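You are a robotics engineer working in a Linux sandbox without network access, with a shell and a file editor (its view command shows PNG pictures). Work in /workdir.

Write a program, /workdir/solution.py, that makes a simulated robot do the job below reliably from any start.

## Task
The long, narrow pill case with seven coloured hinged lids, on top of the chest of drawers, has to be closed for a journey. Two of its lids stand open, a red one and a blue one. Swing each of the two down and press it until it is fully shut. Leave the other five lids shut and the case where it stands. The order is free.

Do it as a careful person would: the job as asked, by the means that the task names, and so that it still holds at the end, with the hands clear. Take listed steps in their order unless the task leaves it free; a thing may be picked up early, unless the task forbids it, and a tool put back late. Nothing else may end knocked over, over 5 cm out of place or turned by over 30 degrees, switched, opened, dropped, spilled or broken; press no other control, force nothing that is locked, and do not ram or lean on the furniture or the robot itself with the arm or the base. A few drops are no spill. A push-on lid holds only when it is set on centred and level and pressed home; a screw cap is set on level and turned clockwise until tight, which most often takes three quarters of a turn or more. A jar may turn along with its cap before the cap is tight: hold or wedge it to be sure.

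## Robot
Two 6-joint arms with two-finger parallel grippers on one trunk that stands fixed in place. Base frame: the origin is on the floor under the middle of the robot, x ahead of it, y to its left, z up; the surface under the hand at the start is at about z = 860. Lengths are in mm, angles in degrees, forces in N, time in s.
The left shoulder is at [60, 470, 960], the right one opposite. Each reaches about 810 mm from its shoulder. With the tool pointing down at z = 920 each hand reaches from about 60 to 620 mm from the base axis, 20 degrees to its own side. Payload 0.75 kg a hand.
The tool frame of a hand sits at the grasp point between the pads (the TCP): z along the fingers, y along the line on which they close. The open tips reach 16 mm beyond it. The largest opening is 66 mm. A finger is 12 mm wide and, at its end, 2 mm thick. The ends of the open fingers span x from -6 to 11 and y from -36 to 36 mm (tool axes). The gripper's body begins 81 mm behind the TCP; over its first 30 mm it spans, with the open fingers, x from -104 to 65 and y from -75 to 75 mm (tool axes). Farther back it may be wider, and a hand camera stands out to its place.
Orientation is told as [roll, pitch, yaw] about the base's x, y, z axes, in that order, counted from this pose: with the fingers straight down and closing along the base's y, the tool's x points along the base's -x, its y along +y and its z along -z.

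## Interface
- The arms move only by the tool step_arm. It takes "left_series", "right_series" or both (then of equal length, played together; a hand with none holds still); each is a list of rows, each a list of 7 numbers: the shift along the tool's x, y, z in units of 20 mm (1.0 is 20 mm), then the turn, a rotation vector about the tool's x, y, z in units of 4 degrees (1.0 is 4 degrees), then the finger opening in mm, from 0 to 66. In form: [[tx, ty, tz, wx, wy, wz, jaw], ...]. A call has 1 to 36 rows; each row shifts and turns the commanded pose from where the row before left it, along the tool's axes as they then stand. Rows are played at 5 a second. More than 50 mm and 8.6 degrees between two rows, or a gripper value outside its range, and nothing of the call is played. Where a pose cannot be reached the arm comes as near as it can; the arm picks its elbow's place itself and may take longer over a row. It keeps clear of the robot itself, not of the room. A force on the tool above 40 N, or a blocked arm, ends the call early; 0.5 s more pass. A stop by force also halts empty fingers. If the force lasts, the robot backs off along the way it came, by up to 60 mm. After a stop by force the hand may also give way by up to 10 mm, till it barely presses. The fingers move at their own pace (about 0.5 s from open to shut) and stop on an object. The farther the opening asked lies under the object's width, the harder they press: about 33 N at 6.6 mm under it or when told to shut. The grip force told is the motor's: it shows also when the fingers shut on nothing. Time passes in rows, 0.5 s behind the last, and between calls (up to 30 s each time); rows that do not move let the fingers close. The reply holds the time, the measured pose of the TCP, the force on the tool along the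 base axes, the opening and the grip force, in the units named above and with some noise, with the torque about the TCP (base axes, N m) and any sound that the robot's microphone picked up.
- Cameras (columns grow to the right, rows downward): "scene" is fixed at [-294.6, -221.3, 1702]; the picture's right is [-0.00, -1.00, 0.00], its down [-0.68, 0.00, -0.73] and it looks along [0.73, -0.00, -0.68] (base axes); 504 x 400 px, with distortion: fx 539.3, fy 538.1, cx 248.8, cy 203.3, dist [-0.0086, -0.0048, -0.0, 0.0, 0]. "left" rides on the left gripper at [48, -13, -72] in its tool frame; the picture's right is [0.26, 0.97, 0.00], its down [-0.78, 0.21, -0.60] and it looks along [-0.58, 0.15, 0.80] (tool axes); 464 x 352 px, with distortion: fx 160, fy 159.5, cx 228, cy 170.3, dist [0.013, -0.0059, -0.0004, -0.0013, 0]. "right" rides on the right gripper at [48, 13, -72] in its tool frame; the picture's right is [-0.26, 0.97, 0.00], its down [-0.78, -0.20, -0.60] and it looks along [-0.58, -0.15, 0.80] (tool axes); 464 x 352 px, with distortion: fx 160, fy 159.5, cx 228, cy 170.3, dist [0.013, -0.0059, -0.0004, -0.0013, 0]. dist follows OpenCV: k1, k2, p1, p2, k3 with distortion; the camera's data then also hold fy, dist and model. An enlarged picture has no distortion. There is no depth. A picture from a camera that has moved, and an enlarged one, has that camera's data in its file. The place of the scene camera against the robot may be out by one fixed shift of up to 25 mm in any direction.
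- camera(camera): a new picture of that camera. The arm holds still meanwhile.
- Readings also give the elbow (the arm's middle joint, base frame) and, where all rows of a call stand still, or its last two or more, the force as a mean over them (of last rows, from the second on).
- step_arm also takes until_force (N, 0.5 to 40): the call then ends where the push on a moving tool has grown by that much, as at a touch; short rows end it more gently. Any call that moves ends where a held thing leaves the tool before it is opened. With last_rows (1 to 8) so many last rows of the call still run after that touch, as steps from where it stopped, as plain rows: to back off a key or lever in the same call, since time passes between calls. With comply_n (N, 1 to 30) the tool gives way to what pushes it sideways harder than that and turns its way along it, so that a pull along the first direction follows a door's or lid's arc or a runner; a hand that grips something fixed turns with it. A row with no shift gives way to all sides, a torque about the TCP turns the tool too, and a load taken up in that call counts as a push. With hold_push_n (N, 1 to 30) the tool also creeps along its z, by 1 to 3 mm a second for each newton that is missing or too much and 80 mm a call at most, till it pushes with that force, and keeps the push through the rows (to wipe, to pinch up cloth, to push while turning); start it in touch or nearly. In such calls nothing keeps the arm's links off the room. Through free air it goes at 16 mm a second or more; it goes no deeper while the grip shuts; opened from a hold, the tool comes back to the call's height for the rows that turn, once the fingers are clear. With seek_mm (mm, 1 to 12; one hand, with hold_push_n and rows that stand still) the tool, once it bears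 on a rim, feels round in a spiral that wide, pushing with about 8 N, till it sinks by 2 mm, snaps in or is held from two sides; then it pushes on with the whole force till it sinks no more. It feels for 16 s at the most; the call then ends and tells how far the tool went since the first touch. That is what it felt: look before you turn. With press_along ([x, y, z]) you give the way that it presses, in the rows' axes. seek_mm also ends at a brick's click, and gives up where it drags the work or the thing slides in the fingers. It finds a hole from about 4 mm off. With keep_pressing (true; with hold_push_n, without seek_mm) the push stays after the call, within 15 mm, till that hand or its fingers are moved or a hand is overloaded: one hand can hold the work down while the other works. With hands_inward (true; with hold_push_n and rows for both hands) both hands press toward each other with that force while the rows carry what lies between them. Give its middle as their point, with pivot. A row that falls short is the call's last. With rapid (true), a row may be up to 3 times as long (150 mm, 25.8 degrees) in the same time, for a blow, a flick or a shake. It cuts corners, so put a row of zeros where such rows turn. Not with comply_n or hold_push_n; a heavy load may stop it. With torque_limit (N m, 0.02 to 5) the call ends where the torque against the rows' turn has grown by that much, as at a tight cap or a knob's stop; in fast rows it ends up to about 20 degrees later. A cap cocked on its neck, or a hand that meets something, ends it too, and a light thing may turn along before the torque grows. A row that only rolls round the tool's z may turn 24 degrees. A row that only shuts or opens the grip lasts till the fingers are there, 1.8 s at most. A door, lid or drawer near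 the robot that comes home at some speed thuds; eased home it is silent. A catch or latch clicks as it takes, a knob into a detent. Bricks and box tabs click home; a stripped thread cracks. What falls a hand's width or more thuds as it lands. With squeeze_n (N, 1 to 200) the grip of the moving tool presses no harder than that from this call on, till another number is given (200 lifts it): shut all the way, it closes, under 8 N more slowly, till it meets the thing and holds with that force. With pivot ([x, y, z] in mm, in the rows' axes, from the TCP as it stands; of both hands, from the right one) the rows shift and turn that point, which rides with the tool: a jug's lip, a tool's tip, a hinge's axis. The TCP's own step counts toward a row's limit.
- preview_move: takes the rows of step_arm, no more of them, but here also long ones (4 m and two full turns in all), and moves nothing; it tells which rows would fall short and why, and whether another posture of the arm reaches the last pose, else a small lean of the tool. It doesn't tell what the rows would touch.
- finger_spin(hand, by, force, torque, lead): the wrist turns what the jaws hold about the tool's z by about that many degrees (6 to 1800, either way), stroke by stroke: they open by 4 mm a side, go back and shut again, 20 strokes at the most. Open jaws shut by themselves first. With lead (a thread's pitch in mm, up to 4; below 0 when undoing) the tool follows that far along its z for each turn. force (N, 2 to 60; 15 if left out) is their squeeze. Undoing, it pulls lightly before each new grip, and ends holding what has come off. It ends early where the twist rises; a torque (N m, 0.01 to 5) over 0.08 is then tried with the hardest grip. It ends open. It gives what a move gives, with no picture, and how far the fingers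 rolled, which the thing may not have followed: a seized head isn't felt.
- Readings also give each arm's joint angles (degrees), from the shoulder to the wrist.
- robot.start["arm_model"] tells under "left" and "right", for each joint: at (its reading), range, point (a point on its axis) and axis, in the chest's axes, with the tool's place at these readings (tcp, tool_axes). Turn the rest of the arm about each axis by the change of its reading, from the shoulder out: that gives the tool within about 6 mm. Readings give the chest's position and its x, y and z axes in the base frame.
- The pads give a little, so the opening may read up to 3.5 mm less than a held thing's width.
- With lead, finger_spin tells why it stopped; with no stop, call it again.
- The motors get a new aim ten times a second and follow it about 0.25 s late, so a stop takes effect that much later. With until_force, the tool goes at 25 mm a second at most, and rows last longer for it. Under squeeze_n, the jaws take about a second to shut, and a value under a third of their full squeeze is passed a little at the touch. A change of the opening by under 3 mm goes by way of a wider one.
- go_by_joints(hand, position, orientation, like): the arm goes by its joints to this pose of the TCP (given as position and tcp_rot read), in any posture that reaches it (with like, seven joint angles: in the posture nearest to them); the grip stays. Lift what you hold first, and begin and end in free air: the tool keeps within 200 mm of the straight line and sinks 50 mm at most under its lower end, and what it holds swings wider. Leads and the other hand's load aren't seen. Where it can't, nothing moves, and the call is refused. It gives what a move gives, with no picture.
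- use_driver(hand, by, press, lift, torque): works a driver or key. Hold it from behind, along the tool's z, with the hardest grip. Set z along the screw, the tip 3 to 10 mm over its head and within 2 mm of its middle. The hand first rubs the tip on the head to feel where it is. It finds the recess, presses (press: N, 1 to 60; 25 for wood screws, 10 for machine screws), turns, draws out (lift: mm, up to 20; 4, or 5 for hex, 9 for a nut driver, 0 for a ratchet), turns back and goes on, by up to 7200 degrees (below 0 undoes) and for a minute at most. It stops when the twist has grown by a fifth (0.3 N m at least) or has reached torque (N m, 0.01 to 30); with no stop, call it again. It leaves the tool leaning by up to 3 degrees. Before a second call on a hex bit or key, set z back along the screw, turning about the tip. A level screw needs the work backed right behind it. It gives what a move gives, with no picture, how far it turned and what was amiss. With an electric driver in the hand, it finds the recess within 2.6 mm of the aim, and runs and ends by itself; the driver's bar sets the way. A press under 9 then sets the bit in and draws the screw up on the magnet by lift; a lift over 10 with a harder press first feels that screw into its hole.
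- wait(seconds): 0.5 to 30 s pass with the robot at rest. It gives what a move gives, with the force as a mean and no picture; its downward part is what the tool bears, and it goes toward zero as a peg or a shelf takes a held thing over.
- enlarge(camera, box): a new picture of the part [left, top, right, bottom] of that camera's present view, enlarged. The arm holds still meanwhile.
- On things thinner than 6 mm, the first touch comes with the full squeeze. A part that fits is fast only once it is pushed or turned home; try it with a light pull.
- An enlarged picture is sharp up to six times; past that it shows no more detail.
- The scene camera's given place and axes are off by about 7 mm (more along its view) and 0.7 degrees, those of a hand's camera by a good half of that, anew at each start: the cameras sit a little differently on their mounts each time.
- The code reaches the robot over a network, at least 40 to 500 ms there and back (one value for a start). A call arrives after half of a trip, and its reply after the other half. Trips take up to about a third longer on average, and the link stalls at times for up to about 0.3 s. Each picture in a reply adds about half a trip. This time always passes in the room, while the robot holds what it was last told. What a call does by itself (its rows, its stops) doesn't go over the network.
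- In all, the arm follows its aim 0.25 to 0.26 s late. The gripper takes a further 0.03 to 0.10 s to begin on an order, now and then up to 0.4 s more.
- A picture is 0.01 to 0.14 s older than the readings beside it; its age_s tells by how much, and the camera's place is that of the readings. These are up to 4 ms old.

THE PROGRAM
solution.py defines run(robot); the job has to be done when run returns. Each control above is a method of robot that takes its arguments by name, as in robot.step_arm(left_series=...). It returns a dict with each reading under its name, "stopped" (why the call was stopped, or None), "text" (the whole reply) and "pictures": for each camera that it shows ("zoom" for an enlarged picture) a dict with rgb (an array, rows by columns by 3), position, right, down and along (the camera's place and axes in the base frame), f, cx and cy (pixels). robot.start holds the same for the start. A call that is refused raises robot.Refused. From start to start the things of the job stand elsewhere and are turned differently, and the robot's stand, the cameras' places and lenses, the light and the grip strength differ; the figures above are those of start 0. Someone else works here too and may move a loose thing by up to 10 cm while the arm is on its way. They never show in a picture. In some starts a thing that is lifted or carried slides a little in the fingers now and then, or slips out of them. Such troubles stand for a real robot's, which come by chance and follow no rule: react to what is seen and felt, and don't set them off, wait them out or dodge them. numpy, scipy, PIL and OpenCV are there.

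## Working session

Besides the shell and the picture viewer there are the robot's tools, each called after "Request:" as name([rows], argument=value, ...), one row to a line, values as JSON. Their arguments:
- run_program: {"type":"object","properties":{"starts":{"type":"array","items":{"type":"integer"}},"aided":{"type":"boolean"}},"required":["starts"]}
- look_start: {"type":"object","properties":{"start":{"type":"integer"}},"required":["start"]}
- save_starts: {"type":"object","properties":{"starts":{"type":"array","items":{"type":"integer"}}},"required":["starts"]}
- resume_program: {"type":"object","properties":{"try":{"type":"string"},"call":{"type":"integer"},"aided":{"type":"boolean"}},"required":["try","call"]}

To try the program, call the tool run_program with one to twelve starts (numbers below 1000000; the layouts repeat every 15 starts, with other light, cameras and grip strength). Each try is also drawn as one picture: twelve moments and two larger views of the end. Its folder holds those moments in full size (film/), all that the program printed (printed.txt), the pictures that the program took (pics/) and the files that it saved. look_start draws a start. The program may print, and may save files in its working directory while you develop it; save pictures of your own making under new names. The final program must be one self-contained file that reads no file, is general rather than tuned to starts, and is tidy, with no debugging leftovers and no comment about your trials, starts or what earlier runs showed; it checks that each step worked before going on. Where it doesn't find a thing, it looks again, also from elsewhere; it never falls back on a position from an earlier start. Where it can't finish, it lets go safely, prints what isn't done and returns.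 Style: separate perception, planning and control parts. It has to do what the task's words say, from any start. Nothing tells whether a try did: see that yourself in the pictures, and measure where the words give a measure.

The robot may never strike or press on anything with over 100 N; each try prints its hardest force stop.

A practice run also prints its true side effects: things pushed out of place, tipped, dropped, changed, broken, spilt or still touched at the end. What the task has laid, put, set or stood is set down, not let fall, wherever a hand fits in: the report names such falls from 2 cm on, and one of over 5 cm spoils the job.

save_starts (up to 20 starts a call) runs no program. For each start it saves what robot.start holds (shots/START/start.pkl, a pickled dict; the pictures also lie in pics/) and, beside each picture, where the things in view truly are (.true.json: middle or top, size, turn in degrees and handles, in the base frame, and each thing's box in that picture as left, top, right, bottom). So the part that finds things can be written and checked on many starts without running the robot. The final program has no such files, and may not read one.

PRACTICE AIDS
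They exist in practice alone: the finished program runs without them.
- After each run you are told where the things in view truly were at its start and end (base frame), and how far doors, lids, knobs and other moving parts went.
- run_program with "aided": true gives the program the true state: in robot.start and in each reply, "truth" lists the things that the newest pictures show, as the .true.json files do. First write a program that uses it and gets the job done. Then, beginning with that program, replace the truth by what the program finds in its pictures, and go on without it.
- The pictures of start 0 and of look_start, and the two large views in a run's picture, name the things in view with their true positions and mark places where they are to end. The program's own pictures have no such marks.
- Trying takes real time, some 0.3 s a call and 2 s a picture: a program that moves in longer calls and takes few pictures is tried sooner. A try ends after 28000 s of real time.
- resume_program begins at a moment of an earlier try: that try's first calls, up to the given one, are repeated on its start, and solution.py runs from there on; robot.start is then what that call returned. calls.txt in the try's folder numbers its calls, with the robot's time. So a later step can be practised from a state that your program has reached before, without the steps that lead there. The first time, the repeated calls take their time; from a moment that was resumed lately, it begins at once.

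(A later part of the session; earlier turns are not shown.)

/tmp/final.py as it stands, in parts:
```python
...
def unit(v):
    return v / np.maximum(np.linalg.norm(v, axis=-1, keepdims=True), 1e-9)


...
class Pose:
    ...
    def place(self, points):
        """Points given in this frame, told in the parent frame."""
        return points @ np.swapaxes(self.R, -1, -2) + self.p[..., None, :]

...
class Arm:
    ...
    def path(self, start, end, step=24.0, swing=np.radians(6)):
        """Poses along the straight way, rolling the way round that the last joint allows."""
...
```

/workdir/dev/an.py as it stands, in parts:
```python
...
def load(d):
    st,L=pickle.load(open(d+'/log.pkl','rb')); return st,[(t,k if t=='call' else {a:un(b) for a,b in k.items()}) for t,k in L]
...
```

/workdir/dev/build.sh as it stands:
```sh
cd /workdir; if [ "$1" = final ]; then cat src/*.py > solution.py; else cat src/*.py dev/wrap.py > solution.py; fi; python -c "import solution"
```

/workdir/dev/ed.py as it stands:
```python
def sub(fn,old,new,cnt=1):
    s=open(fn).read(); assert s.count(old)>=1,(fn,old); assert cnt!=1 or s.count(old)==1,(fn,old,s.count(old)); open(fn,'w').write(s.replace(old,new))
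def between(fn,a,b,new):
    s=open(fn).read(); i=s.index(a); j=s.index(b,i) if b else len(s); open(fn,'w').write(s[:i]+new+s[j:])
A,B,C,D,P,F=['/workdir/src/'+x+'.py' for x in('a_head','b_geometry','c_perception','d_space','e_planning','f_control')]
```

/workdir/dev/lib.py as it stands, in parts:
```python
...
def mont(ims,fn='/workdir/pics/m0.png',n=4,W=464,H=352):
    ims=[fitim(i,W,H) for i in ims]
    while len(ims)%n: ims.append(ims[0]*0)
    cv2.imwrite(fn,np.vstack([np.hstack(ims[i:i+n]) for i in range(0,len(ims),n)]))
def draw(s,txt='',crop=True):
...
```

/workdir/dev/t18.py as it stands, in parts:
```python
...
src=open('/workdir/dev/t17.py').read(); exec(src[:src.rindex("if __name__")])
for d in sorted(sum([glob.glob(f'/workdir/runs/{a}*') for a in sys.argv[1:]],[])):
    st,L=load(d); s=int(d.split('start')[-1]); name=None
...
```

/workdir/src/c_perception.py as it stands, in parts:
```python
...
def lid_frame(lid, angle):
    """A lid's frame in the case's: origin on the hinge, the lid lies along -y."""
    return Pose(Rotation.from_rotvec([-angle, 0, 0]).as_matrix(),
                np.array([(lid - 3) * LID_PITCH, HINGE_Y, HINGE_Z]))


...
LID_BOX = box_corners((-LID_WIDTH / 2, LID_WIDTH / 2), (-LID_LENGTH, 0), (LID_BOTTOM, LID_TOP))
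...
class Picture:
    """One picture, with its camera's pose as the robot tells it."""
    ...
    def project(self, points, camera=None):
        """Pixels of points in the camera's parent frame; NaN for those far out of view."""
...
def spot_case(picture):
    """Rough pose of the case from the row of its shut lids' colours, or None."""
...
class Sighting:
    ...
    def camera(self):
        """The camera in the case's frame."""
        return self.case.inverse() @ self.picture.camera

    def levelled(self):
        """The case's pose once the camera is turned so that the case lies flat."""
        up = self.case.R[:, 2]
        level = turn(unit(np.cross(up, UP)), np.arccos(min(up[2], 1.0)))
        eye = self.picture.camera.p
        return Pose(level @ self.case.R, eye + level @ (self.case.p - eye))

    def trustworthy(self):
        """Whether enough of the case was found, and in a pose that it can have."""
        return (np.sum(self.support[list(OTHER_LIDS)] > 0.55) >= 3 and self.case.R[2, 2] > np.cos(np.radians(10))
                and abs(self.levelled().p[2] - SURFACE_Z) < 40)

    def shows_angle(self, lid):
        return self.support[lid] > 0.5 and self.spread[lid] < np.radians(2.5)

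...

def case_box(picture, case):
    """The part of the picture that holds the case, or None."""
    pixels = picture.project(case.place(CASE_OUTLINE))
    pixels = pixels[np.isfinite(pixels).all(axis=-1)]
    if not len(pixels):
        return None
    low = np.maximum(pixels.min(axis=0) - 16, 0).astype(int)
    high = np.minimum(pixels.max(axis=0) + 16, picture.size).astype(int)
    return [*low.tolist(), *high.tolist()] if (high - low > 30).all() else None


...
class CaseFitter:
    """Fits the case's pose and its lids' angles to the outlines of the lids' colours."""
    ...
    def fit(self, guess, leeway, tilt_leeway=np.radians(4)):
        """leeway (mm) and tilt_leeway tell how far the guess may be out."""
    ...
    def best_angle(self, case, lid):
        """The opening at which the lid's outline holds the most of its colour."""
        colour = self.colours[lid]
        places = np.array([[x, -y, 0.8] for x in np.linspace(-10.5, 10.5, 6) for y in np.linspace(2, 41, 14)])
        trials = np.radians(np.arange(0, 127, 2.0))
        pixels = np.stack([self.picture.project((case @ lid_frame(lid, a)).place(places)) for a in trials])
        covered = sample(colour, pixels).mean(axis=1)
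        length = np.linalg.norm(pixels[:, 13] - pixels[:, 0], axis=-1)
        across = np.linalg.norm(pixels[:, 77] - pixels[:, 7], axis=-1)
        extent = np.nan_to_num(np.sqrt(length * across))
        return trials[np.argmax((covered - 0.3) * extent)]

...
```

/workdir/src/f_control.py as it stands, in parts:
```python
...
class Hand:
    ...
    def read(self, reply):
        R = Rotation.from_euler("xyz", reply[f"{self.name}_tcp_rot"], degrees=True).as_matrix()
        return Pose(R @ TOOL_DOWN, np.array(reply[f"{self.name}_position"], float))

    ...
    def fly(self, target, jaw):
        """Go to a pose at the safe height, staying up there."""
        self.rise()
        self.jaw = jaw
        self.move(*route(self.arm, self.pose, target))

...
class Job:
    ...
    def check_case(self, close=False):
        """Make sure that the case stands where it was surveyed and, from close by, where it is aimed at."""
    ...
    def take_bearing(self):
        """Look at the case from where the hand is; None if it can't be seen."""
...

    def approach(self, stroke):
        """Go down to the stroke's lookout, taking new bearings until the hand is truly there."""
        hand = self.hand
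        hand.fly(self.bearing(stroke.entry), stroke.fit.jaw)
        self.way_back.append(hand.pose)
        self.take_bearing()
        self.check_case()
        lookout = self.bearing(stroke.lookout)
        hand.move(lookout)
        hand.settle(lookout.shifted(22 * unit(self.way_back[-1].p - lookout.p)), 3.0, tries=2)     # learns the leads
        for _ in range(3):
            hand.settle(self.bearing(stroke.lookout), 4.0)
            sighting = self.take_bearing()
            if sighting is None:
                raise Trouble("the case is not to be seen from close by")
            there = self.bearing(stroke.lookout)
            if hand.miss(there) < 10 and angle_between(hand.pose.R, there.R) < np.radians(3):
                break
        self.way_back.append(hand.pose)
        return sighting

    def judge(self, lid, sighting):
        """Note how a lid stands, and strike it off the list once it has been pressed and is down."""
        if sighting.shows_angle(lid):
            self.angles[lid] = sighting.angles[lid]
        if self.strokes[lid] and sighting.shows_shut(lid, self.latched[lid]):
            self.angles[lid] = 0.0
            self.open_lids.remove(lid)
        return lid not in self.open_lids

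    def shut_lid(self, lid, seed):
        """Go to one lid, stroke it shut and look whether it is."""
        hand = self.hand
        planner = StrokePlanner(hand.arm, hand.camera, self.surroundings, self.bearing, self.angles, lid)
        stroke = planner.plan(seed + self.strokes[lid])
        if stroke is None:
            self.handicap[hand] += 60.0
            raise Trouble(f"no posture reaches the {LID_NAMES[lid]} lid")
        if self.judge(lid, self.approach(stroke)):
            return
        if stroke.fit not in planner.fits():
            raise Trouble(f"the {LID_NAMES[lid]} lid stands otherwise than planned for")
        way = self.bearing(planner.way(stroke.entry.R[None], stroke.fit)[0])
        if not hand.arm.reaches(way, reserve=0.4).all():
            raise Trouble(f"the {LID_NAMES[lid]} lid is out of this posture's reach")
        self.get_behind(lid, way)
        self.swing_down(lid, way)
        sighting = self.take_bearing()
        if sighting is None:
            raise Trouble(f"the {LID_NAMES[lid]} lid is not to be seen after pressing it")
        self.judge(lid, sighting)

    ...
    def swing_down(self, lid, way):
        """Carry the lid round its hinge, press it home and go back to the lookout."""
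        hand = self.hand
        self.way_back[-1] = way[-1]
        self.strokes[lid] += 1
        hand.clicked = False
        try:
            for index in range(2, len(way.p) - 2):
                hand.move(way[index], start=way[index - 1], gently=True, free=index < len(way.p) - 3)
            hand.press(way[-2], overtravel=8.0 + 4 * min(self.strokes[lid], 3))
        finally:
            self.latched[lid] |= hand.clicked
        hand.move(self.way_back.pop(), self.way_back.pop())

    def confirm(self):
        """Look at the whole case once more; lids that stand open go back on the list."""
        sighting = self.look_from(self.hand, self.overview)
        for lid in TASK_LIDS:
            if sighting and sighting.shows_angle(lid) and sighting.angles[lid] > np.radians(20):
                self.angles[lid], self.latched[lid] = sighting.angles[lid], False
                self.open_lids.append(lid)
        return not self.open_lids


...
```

View /workdir/runs/014_start59/film.png

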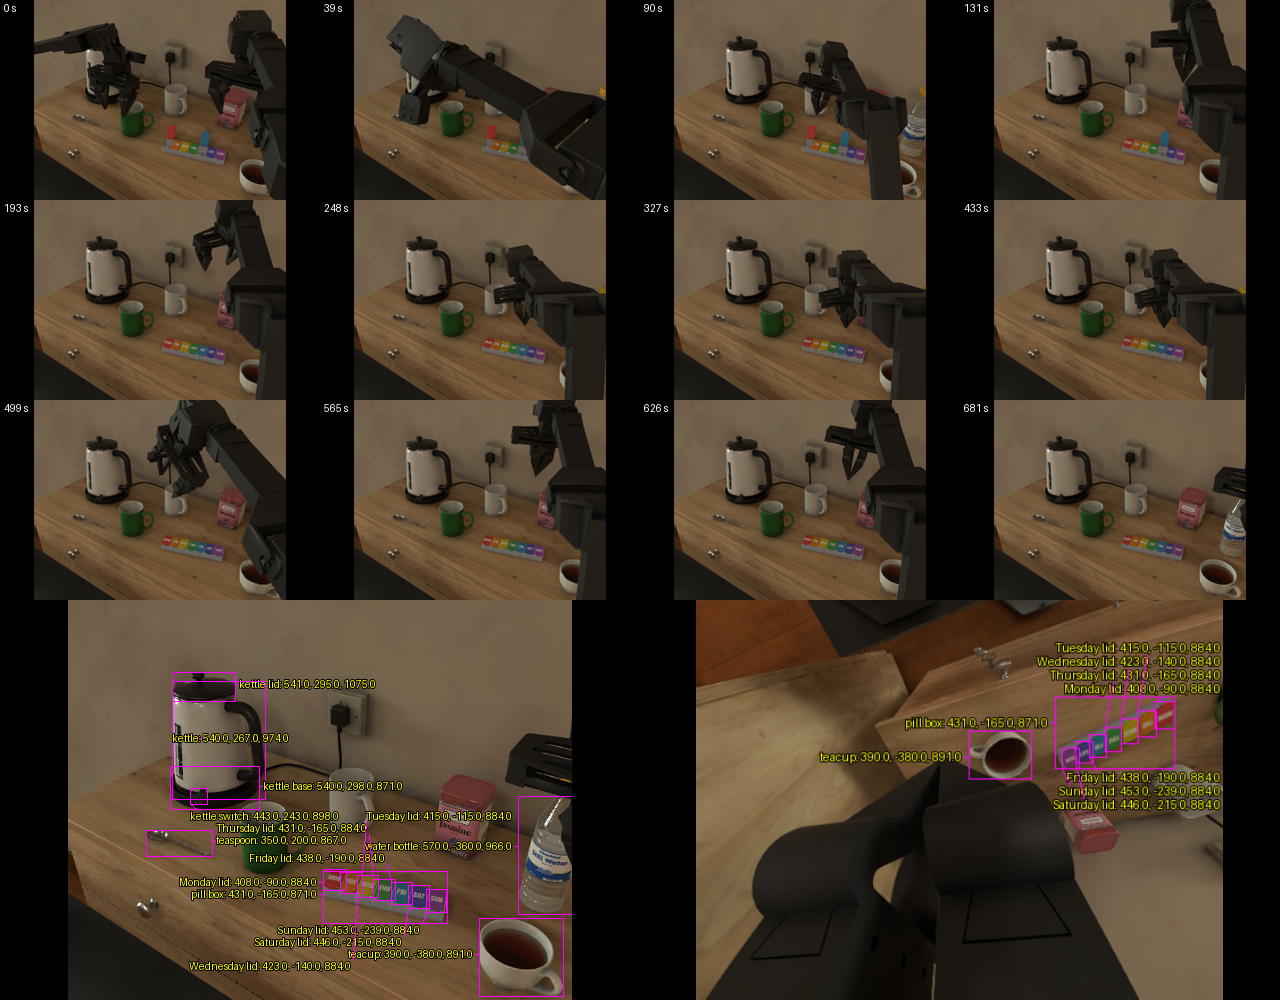

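```bash
cd /workdir; cat > dev/t20.py <<'EOF'
exec(open('/workdir/dev/lib.py').read())
from PIL import Image
def pic(fn):
    d=json.load(open(fn[:-4]+'.json')); d['rgb']=np.array(Image.open(fn).convert('RGB')); return d
def refits(run):
    fs=sorted(f for f in glob.glob(f'/workdir/runs/{run}/pics/*.png') if not os.path.basename(f).startswith('000'))
    for a,b in zip(fs,fs[1:]):
        if 'zoom' in b and 'zoom' not in a:
            whole=Picture(pic(a)); g=spot_case(whole)
            if g is None: yield os.path.basename(a),None,None; continue
            Fi=CaseFitter(Picture(pic(b),whole.balance)); yield os.path.basename(a),Fi.fit(g,14,np.radians(1 if 'scene' in a else 3.5)),Fi
if __name__=='__main__':
    ims=[]
    for n,S,Fi in refits(sys.argv[1]):
        if S is None: print(n,None); continue
        print(n,np.degrees(S.angles[[0,4]]),np.degrees(S.spread[[0,4]]),S.support,(S.levelled().p).round())
        if n[:3] in sys.argv[2:]: ims+=[draw(S,n),np.dstack([Fi.colours[4]*255,Fi.plain_colours[4]*255,Fi.plain_colours[4]*255]).astype('u1')]
    if ims: mont(ims,n=2,W=600,H=420)
EOF
python dev/t20.py 014_start59 128 135
```

```text
006_scene.png [107.7 108. ] [1.5 1.6] [1. 1. 1. 1. 1. 1. 1.] [ 437. -156.  875.]
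012_left.png [111. 111.] [1.  0.9] [1.  0.8 1.  1.  1.  1.  1. ] [ 415. -177.  846.]
020_right.png [111.3 111.7] [1.1 1.1] [1.  0.4 0.8 1.  1.  1.  1. ] [ 412. -190.  855.]
025_right.png [107.4 107.5] [1.  0.8] [1.  0.5 0.8 1.  1.  1.  1. ] [ 441. -184.  860.]
032_right.png [112.9 113.2] [1.2 1.1] [1.  0.6 1.  1.  1.  1.  1. ] [ 405. -188.  860.]
037_right.png [108.1 108.2] [1.4 1.2] [1.  0.5 0.8 1.  1.  1.  1. ] [ 432. -188.  864.]
047_right.png [111.1 111.1] [1.1 1. ] [1.  0.5 0.9 1.  1.  1.  1. ] [ 422. -192.  864.]
082_right.png [  0.  110.9] [1.9 1. ] [0.9 0.3 0.8 1.  1.  1.  1. ] [ 422. -192.  863.]
088_right.png [ -0.1 108.1] [1.6 1.1] [0.9 0.4 0.8 1.  1.  1.  1. ] [ 432. -186.  865.]
097_right.png [  1.  110.9] [1.6 1.3] [0.9 0.3 0.8 1.  1.  1.  1. ] [ 422. -191.  864.]
128_right.png [ 1.7 -1.1] [1.7 1.8] [0.9 0.3 0.7 1.  1.  1.  1. ] [ 421. -191.  864.]
134_right.png [ 0.4 37.5] [1.5 2.2] [1.  0.4 1.  0.7 1.  0.7 1. ] [ 404. -189.  860.]
139_right.png [-0.2  1.1] [2.3 2.3] [0.9 0.3 0.8 1.  1.  1.  1. ] [ 437. -186.  864.]
147_right.png [-0.2  0.6] [1.6 2.7] [0.9 0.4 0.8 1.  1.  1.  0.9] [ 427. -189.  864.]
177_right.png [-0.5 -0.1] [1.6 2.7] [0.9 0.4 0.8 1.  1.  1.  1. ] [ 429. -188.  864.]
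182_right.png [-0.6  0.7] [1.9 2.1] [0.9 0.3 0.8 1.  1.  1.  0.9] [ 436. -186.  865.]
189_right.png [ 0.1 -3.8] [1.7 4.9] [0.9 0.4 0.8 1.  1.  1.  0.9] [ 427. -188.  863.]
225_right.png [-0.   1.1] [1.8 1.8] [0.9 0.3 1.  1.  1.  1.  1. ] [ 440. -180.  864.]
232_right.png [-1.   0.2] [1.6 3.8] [1.  0.4 0.8 1.  1.  1.  1. ] [ 432. -184.  862.]
265_right.png [-0.5  0.8] [1.5 3.1] [1.  0.4 0.8 1.  1.  1.  1. ] [ 433. -182.  863.]
270_right.png [-0.4  0.9] [1.8 2. ] [0.9 0.3 0.8 1.  1.  1.  1. ] [ 441. -179.  865.]
278_right.png [ 0.4 -0.4] [1.6 4.3] [0.9 0.5 0.8 1.  1.  1.  1. ] [ 431. -182.  863.]
309_right.png [ 0.1 -9.8] [1.6 3.9] [0.9 0.6 0.8 1.  0.7 1.  1. ] [ 432. -181.  863.]
314_right.png [0.  1.2] [1.9 2.2] [0.9 0.3 0.9 1.  1.  1.  1. ] [ 441. -179.  863.]
322_right.png [ 0.6 -5.5] [1.5 4.2] [0.9 0.4 1.  1.  0.9 1.  1. ] [ 433. -181.  862.]
353_right.png [ 0.2 -7.4] [1.5 4.2] [1.  0.4 1.  1.  0.8 1.  1. ] [ 435. -179.  862.]
358_right.png [-0.4  0.8] [2. 2.] [1.  0.3 0.8 1.  1.  1.  0.9] [ 443. -178.  865.]
364_scene.png [-0.1  0.1] [0.6 0.6] [0.9 1.  1.  1.  1.  1.  1. ] [ 448. -144.  878.]
368_left.png [-2.6 -0.4] [1.8 1. ] [0.9 0.3 1.  1.  1.  1.  1. ] [ 432. -160.  844.]
373_right.png [-0.8  1.3] [1.5 1.5] [0.9 0.5 0.7 1.  1.  1.  1. ] [ 431. -178.  849.]
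378_right.png [-0.4 -0. ] [1.3 1. ] [1.  0.3 0.8 1.  1.  1.  1. ] [ 442. -169.  861.]
382_right.png [ 1.4 34.3] [1.8 2.5] [0.9 0.3 0.9 0.7 1.  0.8 1. ] [ 409. -180.  860.]
386_right.png [-0.1  0.8] [2.  2.5] [0.9 0.4 0.7 1.  1.  1.  1. ] [ 442. -178.  862.]
394_right.png [-0.1  0.9] [1.2 2.2] [0.9 0.5 0.8 1.  1.  1.  1. ] [ 436. -179.  862.]
423_right.png [-0.9  1.3] [1.2 2.2] [1.  0.6 0.8 1.  1.  1.  1. ] [ 436. -179.  862.]
429_right.png [-0.1  1.2] [2.2 2.8] [0.9 0.3 1.  1.  1.  1.  1. ] [ 440. -178.  863.]
437_right.png [-0.3 -0.2] [1.7 2.9] [0.9 0.3 1.  1.  1.  1.  1. ] [ 436. -179.  863.]
467_right.png [-0.7  0.6] [1.7 2.5] [1.  0.3 1.  1.  1.  1.  1. ] [ 439. -177.  864.]
473_right.png [-0.2  1.4] [1.9 1.9] [0.9 0.3 0.9 1.  1.  1.  1. ] [ 445. -175.  864.]
481_right.png [-0.1  0.6] [1.4 3. ] [1.  0.4 1.  1.  1.  1.  0.8] [ 437. -177.  862.]
512_right.png [-1.   0.8] [1.3 2.9] [1.  0.5 0.8 1.  1.  1.  1. ] [ 437. -176.  862.]
```

```bash
cd /workdir; python dev/t20.py 014_start59 134 382 >/dev/null
```

```text
(no output)
```

View /workdir/pics/m0.png

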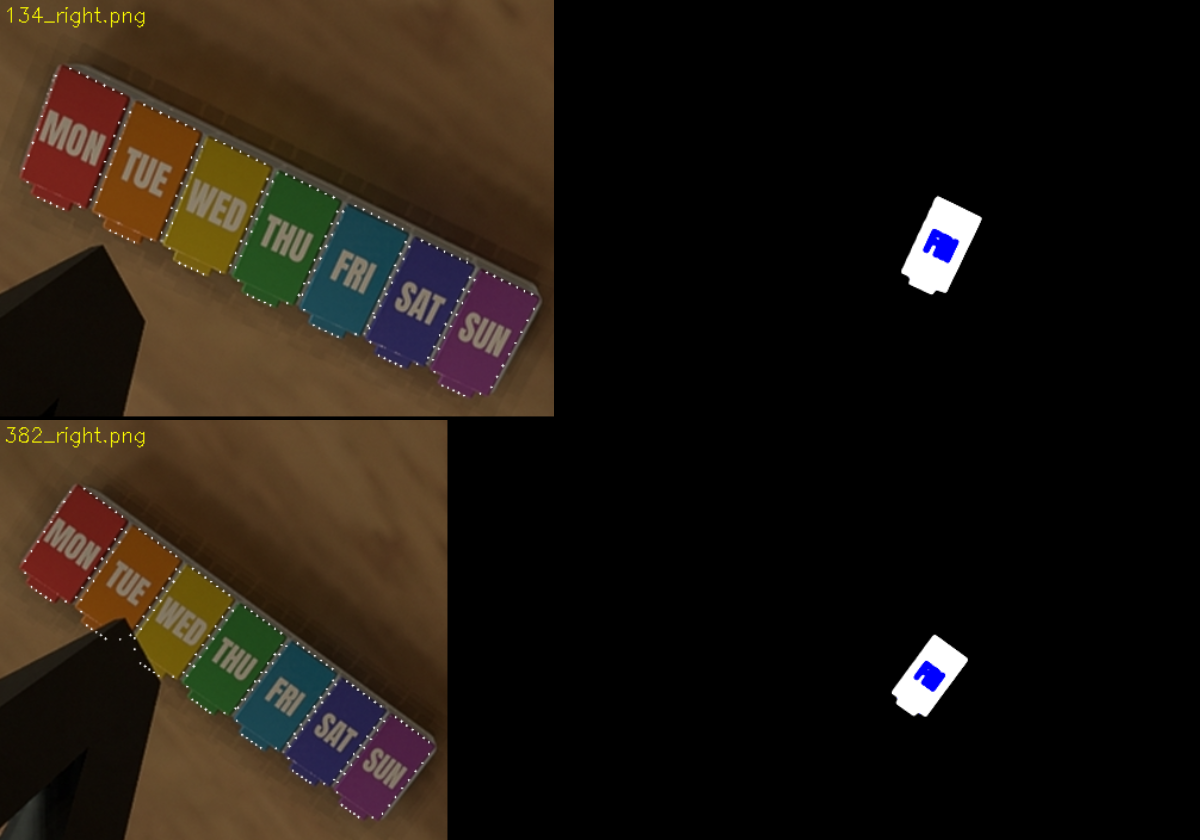

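```bash
cd /workdir; python - <<'EOF'
exec(open('/workdir/dev/ed.py').read())
between(C,"    def shows_angle(self, lid):","\n\ndef case_box",'''    def openings(self, lid):
        """The least and the greatest opening at which a lid would look much as it does.

        From within the plane of its swing, two quite different openings can give one outline.
        """
        angles = np.append(np.radians(np.arange(126)), self.angles[lid])
        rays = np.stack([lid_frame(lid, angle).place(LID_BOX) for angle in angles]) - self.camera.p
        alike = angles[np.linalg.norm(np.cross(rays, unit(rays[-1])), axis=-1).max(axis=-1) < 2.5]
        return np.array([alike.min(), alike.max()])

    def shows_angle(self, lid):
        return (self.support[lid] > 0.5 and self.spread[lid] < np.radians(2.5)
                and np.abs(self.openings(lid) - self.angles[lid]).max() < np.radians(20))

    def shows_open(self, lid):
        return self.support[lid] > 0.5 and self.openings(lid)[0] > np.radians(15)

    def shows_shut(self, lid, clicked):
        """Whether a lid is seen to be down; without its catch's click it has to lie flat beyond doubt."""
        if clicked:
            return self.support[lid] > 0.4 and self.openings(lid)[0] < np.radians(10)
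        return self.shows_angle(lid) and self.angles[lid] < np.radians(2.5)
''')
sub(C,'''        trials = np.radians(np.arange(0, 127, 2.0))
        pixels = np.stack([self.picture.project((case @ lid_frame(lid, a)).place(places)) for a in trials])''','''        angles = np.radians(np.arange(0, 127, 2.0))
        pixels = np.stack([self.picture.project((case @ lid_frame(lid, a)).place(places)) for a in angles])''')
sub(C,"return trials[np.argmax","return angles[np.argmax")
sub(F,'''    def approach(self, stroke):
        """Go down to the stroke's lookout, taking new bearings until the hand is truly there."""
        hand = self.hand
        hand.fly(self.bearing(stroke.entry), stroke.fit.jaw)
        self.way_back.append(hand.pose)
        self.take_bearing()
        self.check_case()
''','''    def go_over(self, stroke):
        """Go to the stroke's entry and look at the case from there."""
        self.hand.fly(self.bearing(stroke.entry), stroke.fit.jaw)
        self.way_back.append(self.hand.pose)
        sighting = self.take_bearing()
        self.check_case()
        return sighting

    def approach(self, stroke):
        """Go down to the stroke's lookout, taking new bearings until the hand is truly there."""
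        hand = self.hand
''')
sub(F,'''        if sighting.shows_angle(lid):
            self.angles[lid] = sighting.angles[lid]
        if self.strokes''','''        if sighting is None:
            return False
        if sighting.shows_angle(lid):
            self.angles[lid] = sighting.angles[lid]
        if self.strokes''')
sub(F,"        if self.judge(lid, self.approach(stroke)):\n","        if self.judge(lid, self.go_over(stroke)) or self.judge(lid, self.approach(stroke)):\n")
sub(F,"overtravel=8.0 + 4 * min(self.strokes[lid], 3))","overtravel=12.0 if self.strokes[lid] == 1 else 15.0)")
sub(F,'''            if sighting and sighting.shows_angle(lid) and sighting.angles[lid] > np.radians(20):
                self.angles[lid], self.latched[lid] = sighting.angles[lid], False
''','''            if sighting and sighting.shows_open(lid):
                self.angles[lid] = sighting.angles[lid]
''')
EOF
cat > dev/t21.py <<'EOF'
# verdicts of every sighting in whole runs; prints compact strings per run
src=open('/workdir/dev/t20.py').read(); exec(src[:src.rindex("if __name__")])
from multiprocessing import Pool
def one(d):
    o={0:'',4:''}; odd=[]
    for n,S,Fi in refits(os.path.basename(d)):
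        for l in(0,4):
            if S is None or not S.trustworthy(): o[l]+='?'; continue
            a=np.degrees(S.angles[l])
            o[l]+=('O' if S.shows_angle(l) else 'o') if S.shows_open(l) else 'S' if S.shows_shut(l,False) else 's' if S.shows_shut(l,True) else '-'
            if 5<a<102 or a>118: odd.append('%s:l%d %.0f[%.0f..%.0f]'%(n[:3],l,a,*np.degrees(S.openings(l))))
    return '%s %s %s %s'%(os.path.basename(d),o[0],o[4],' '.join(odd))
with Pool(4) as p: print(*p.map(one,sorted(sum([glob.glob(f'/workdir/runs/{a}*') for a in sys.argv[1:]],[]))),sep='\n')
EOF
python dev/t21.py 009 010 011 012 014
```

```text
009_start21 OOOOOOOSSs-s OO-OOOOOOOSS 
009_start24 OOOOOOOss--s O-OOOOOOOOSS 084:l0 86[83..89] 112:l0 88[85..91]
009_start27 OOOOOOOSSSSs OOOOOOOOOOSs 
009_start29 OOOOOOOs-SsS OOOOOOOOOOSS 080:l0 8[0..17]
009_start33 OOOOOOOSsssS OOOOOOOOOOSS 
010_start22 OOOOOOOOOOssSSSSSSSSSSSSSSSSSS O-OOOOOOOOOOO-OO-OO-OO-OO-OO-O 093:l0 9[0..17]
010_start23 OOOOOOOSsssS OOOOOOOOOOSs 
010_start25 OOOOOOOOsSSSs OO-OOOOOOOOsS 
010_start26 OOOOOOOSS---s OO-OOOOOOOOSS 
010_start28 OOOOOOOSSSSS OOOOOOOOOOSs 
010_start32 OOOOOOOssSSs OOOOOOOOOOSS 
010_start34 OOOOOOOOSsSSs OO-OO--OOOOsS 
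010_start35 OOOOOOOSsSSs O-OOOOOOOOSs 
011_start36 -OOOOOOSSSSs -O-OOO--OOSs 005:l4 128[125..128]
011_start37 OOOOOOOSSSSSS OOOOOOOOOOOsS 
011_start39 OOOOOOOss-ss O-OOOOOOOOSs 096:l0 20[0..30] 130:l0 18[0..29] 136:l0 6[0..13]
011_start41 OOOOOOOSSSSS OO-OOOOOOOsS 
011_start42 OOOOOOOsSSSS OOOOOOOOOOSs 087:l4 98[94..102]
011_start45 OOOOOOOsSSSS OOOOOOOOOOsS 
011_start46 OOOOOOOsSSSSS OOOOOOOOOOOSs 
011_start48 O-OOOOOS-s-S OOOOOOOOOOSS 
012_start1 OOOOOOOOOSSSSSSSS OOOOOOOOOOOOs-sss 075:l0 52[49..56] 084:l0 54[50..58] 145:l4 17[4..25] 151:l4 17[10..23] 158:l4 18[9..24]
012_start12 OOOOOOOOOOOOO-OOO-SSSSSSSSS OOOOOOOOOOOOOOOOOOOOOO--Oss 082:l0 49[46..52] 091:l0 50[46..53] 095:l0 49[46..53] 102:l0 51[47..55] 106:l0 50[46..54] 113:l0 50[47..53] 117:l0 49[46..52] 122:l0 51[47..55] 127:l0 51[48..54] 137:l0 52[49..55] 141:l0 52[49..55] 205:l4 22[18..26] 211:l4 21[15..26] 219:l4 22[15..27] 225:l4 22[16..27]
012_start13 OOOOOOOOOSSSSSSSs OOOOOOOOOOOOsssSs 075:l0 57[53..61] 082:l0 57[52..61] 150:l4 10[2..27] 156:l4 13[0..26] 164:l4 13[3..24]
012_start6 OOOOOOOOOOOOOOOOSS-s-SSSSSs OO-OOOOOOOO-OOOOOOOOsssssSS 076:l0 50[46..53] 083:l0 48[45..51] 092:l0 46[43..49] 096:l0 45[42..48] 103:l0 53[45..59] 107:l0 48[45..51] 112:l0 53[48..57] 118:l0 47[44..51] 128:l0 46[43..49] 198:l4 9[0..24] 211:l4 6[0..26] 218:l4 22[0..34] 226:l4 8[0..30]
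014_start50 OOOOOOOssSSs OOOOOOOOOOsS 
014_start51 -OOOOOOS-sss -O-OOOooOOSs 
014_start52 OOOOOOOssSss OOOOOOOOOOss 129:l0 7[0..13]
014_start53 OOOOOOOS-sss OOOOOOOOOOSs 087:l0 80[77..83]
014_start54 OOOOOOOssSSs O-OOOOOOOOSS 
014_start55 OOOOOOOsSSSs OO-OOOOOOOsS 
014_start56 OOOOOOOOSSSSs OO-OOOoOOOOSS 
014_start57 OOOOOOOsSSSS OO-OOOOOOOSs 
014_start58 OOOOOOOSSSSSs -OOOOOOOOOOSS 
014_start59 OOOOOOOSSSSSSSSSSSSSSSSSSSSSSSSSSSSSSSSSS OOOOOOOOOOSsSssSsSssSssSssSSSSSsSSSssSSss 134:l4 38[0..45] 382:l4 34[0..42]
014_start60 OOOOOOOssSSS OOOOOOOOOOss 130:l4 22[0..32]
014_start63 OOOOOOOSSSSS OOOOOOOOOOSS 
```

```bash
cd /workdir; python - <<'EOF'
exec(open('/workdir/dev/ed.py').read())
sub(F,'''            self.angles[lid] = sighting.angles[lid]
        if self.strokes''','''            self.angles[lid] = sighting.angles[lid]
        if sighting.shows_open(lid):
            self.latched[lid] = False
        if self.strokes''')
EOF
sh dev/build.sh final; awk 'length>120' solution.py; sed -n '/def go_over/,$p' solution.py; md5sum solution.py
```

```text
    def go_over(self, stroke):
        """Go to the stroke's entry and look at the case from there."""
        self.hand.fly(self.bearing(stroke.entry), stroke.fit.jaw)
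        self.way_back.append(self.hand.pose)
        sighting = self.take_bearing()
        self.check_case()
        return sighting

    def approach(self, stroke):
        """Go down to the stroke's lookout, taking new bearings until the hand is truly there."""
        hand = self.hand
        lookout = self.bearing(stroke.lookout)
        hand.move(lookout)
        hand.settle(lookout.shifted(22 * unit(self.way_back[-1].p - lookout.p)), 3.0, tries=2)     # learns the leads
        for _ in range(3):
            hand.settle(self.bearing(stroke.lookout), 4.0)
            sighting = self.take_bearing()
            if sighting is None:
                raise Trouble("the case is not to be seen from close by")
            there = self.bearing(stroke.lookout)
            if hand.miss(there) < 10 and angle_between(hand.pose.R, there.R) < np.radians(3):
                break
        self.way_back.append(hand.pose)
        return sighting

    def judge(self, lid, sighting):
        """Note how a lid stands, and strike it off the list once it has been pressed and is down."""
        if sighting is None:
            return False
        if sighting.shows_angle(lid):
            self.angles[lid] = sighting.angles[lid]
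        if sighting.shows_open(lid):
            self.latched[lid] = False
        if self.strokes[lid] and sighting.shows_shut(lid, self.latched[lid]):
            self.angles[lid] = 0.0
            self.open_lids.remove(lid)
        return lid not in self.open_lids

    def shut_lid(self, lid, seed):
        """Go to one lid, stroke it shut and look whether it is."""
        hand = self.hand
        planner = StrokePlanner(hand.arm, hand.camera, self.surroundings, self.bearing, self.angles, lid)
        stroke = planner.plan(seed + self.strokes[lid])
        if stroke is None:
            self.handicap[hand] += 60.0
            raise Trouble(f"no posture reaches the {LID_NAMES[lid]} lid")
        if self.judge(lid, self.go_over(stroke)) or self.judge(lid, self.approach(stroke)):
            return
        if stroke.fit not in planner.fits():
            raise Trouble(f"the {LID_NAMES[lid]} lid stands otherwise than planned for")
        way = self.bearing(planner.way(stroke.entry.R[None], stroke.fit)[0])
        if not hand.arm.reaches(way, reserve=0.4).all():
            raise Trouble(f"the {LID_NAMES[lid]} lid is out of this posture's reach")
        self.get_behind(lid, way)
        self.swing_down(lid, way)
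        sighting = self.take_bearing()
        if sighting is None:
            raise Trouble(f"the {LID_NAMES[lid]} lid is not to be seen after pressing it")
        self.judge(lid, sighting)

    def get_behind(self, lid, way):
        hand, hover, start = self.hand, way[0], way[1]
        hand.move(hover)
        self.way_back.append(hover)
        hand.settle(hover.shifted(way[3].p - start.p), 2.0, tries=2)       # learns the leads for the swing
        hand.settle(hover, 2.5, tries=2)
        self.check_case(close=True)
        for share in (0.35, 0.7, 1.0):
            if not hand.lower(hover.shifted(share * (start.p - hover.p))):
                raise Trouble(f"something is in the way behind the {LID_NAMES[lid]} lid")

    def swing_down(self, lid, way):
        """Carry the lid round its hinge, press it home and go back to the lookout."""
        hand = self.hand
        self.way_back[-1] = way[-1]
        self.strokes[lid] += 1
        hand.clicked = False
        try:
            for index in range(2, len(way.p) - 2):
                hand.move(way[index], start=way[index - 1], gently=True, free=index < len(way.p) - 3)
            hand.press(way[-2], overtravel=12.0 if self.strokes[lid] == 1 else 15.0)
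        finally:
            self.latched[lid] |= hand.clicked
        hand.move(self.way_back.pop(), self.way_back.pop())

    def confirm(self):
        """Look at the whole case once more; lids that stand open go back on the list."""
        sighting = self.look_from(self.hand, self.overview)
        for lid in TASK_LIDS:
            if sighting and sighting.shows_open(lid):
                self.angles[lid] = sighting.angles[lid]
                self.open_lids.append(lid)
        return not self.open_lids


def run(robot):
    job = Job(robot)
    try:
        job.run()
    except Exception as error:           # whatever went wrong, the hands are still taken clear
        print(f"Giving up: {error!r}")
    job.finish()
c89475e8ab1834b26f16d16a1168164a  solution.py
```

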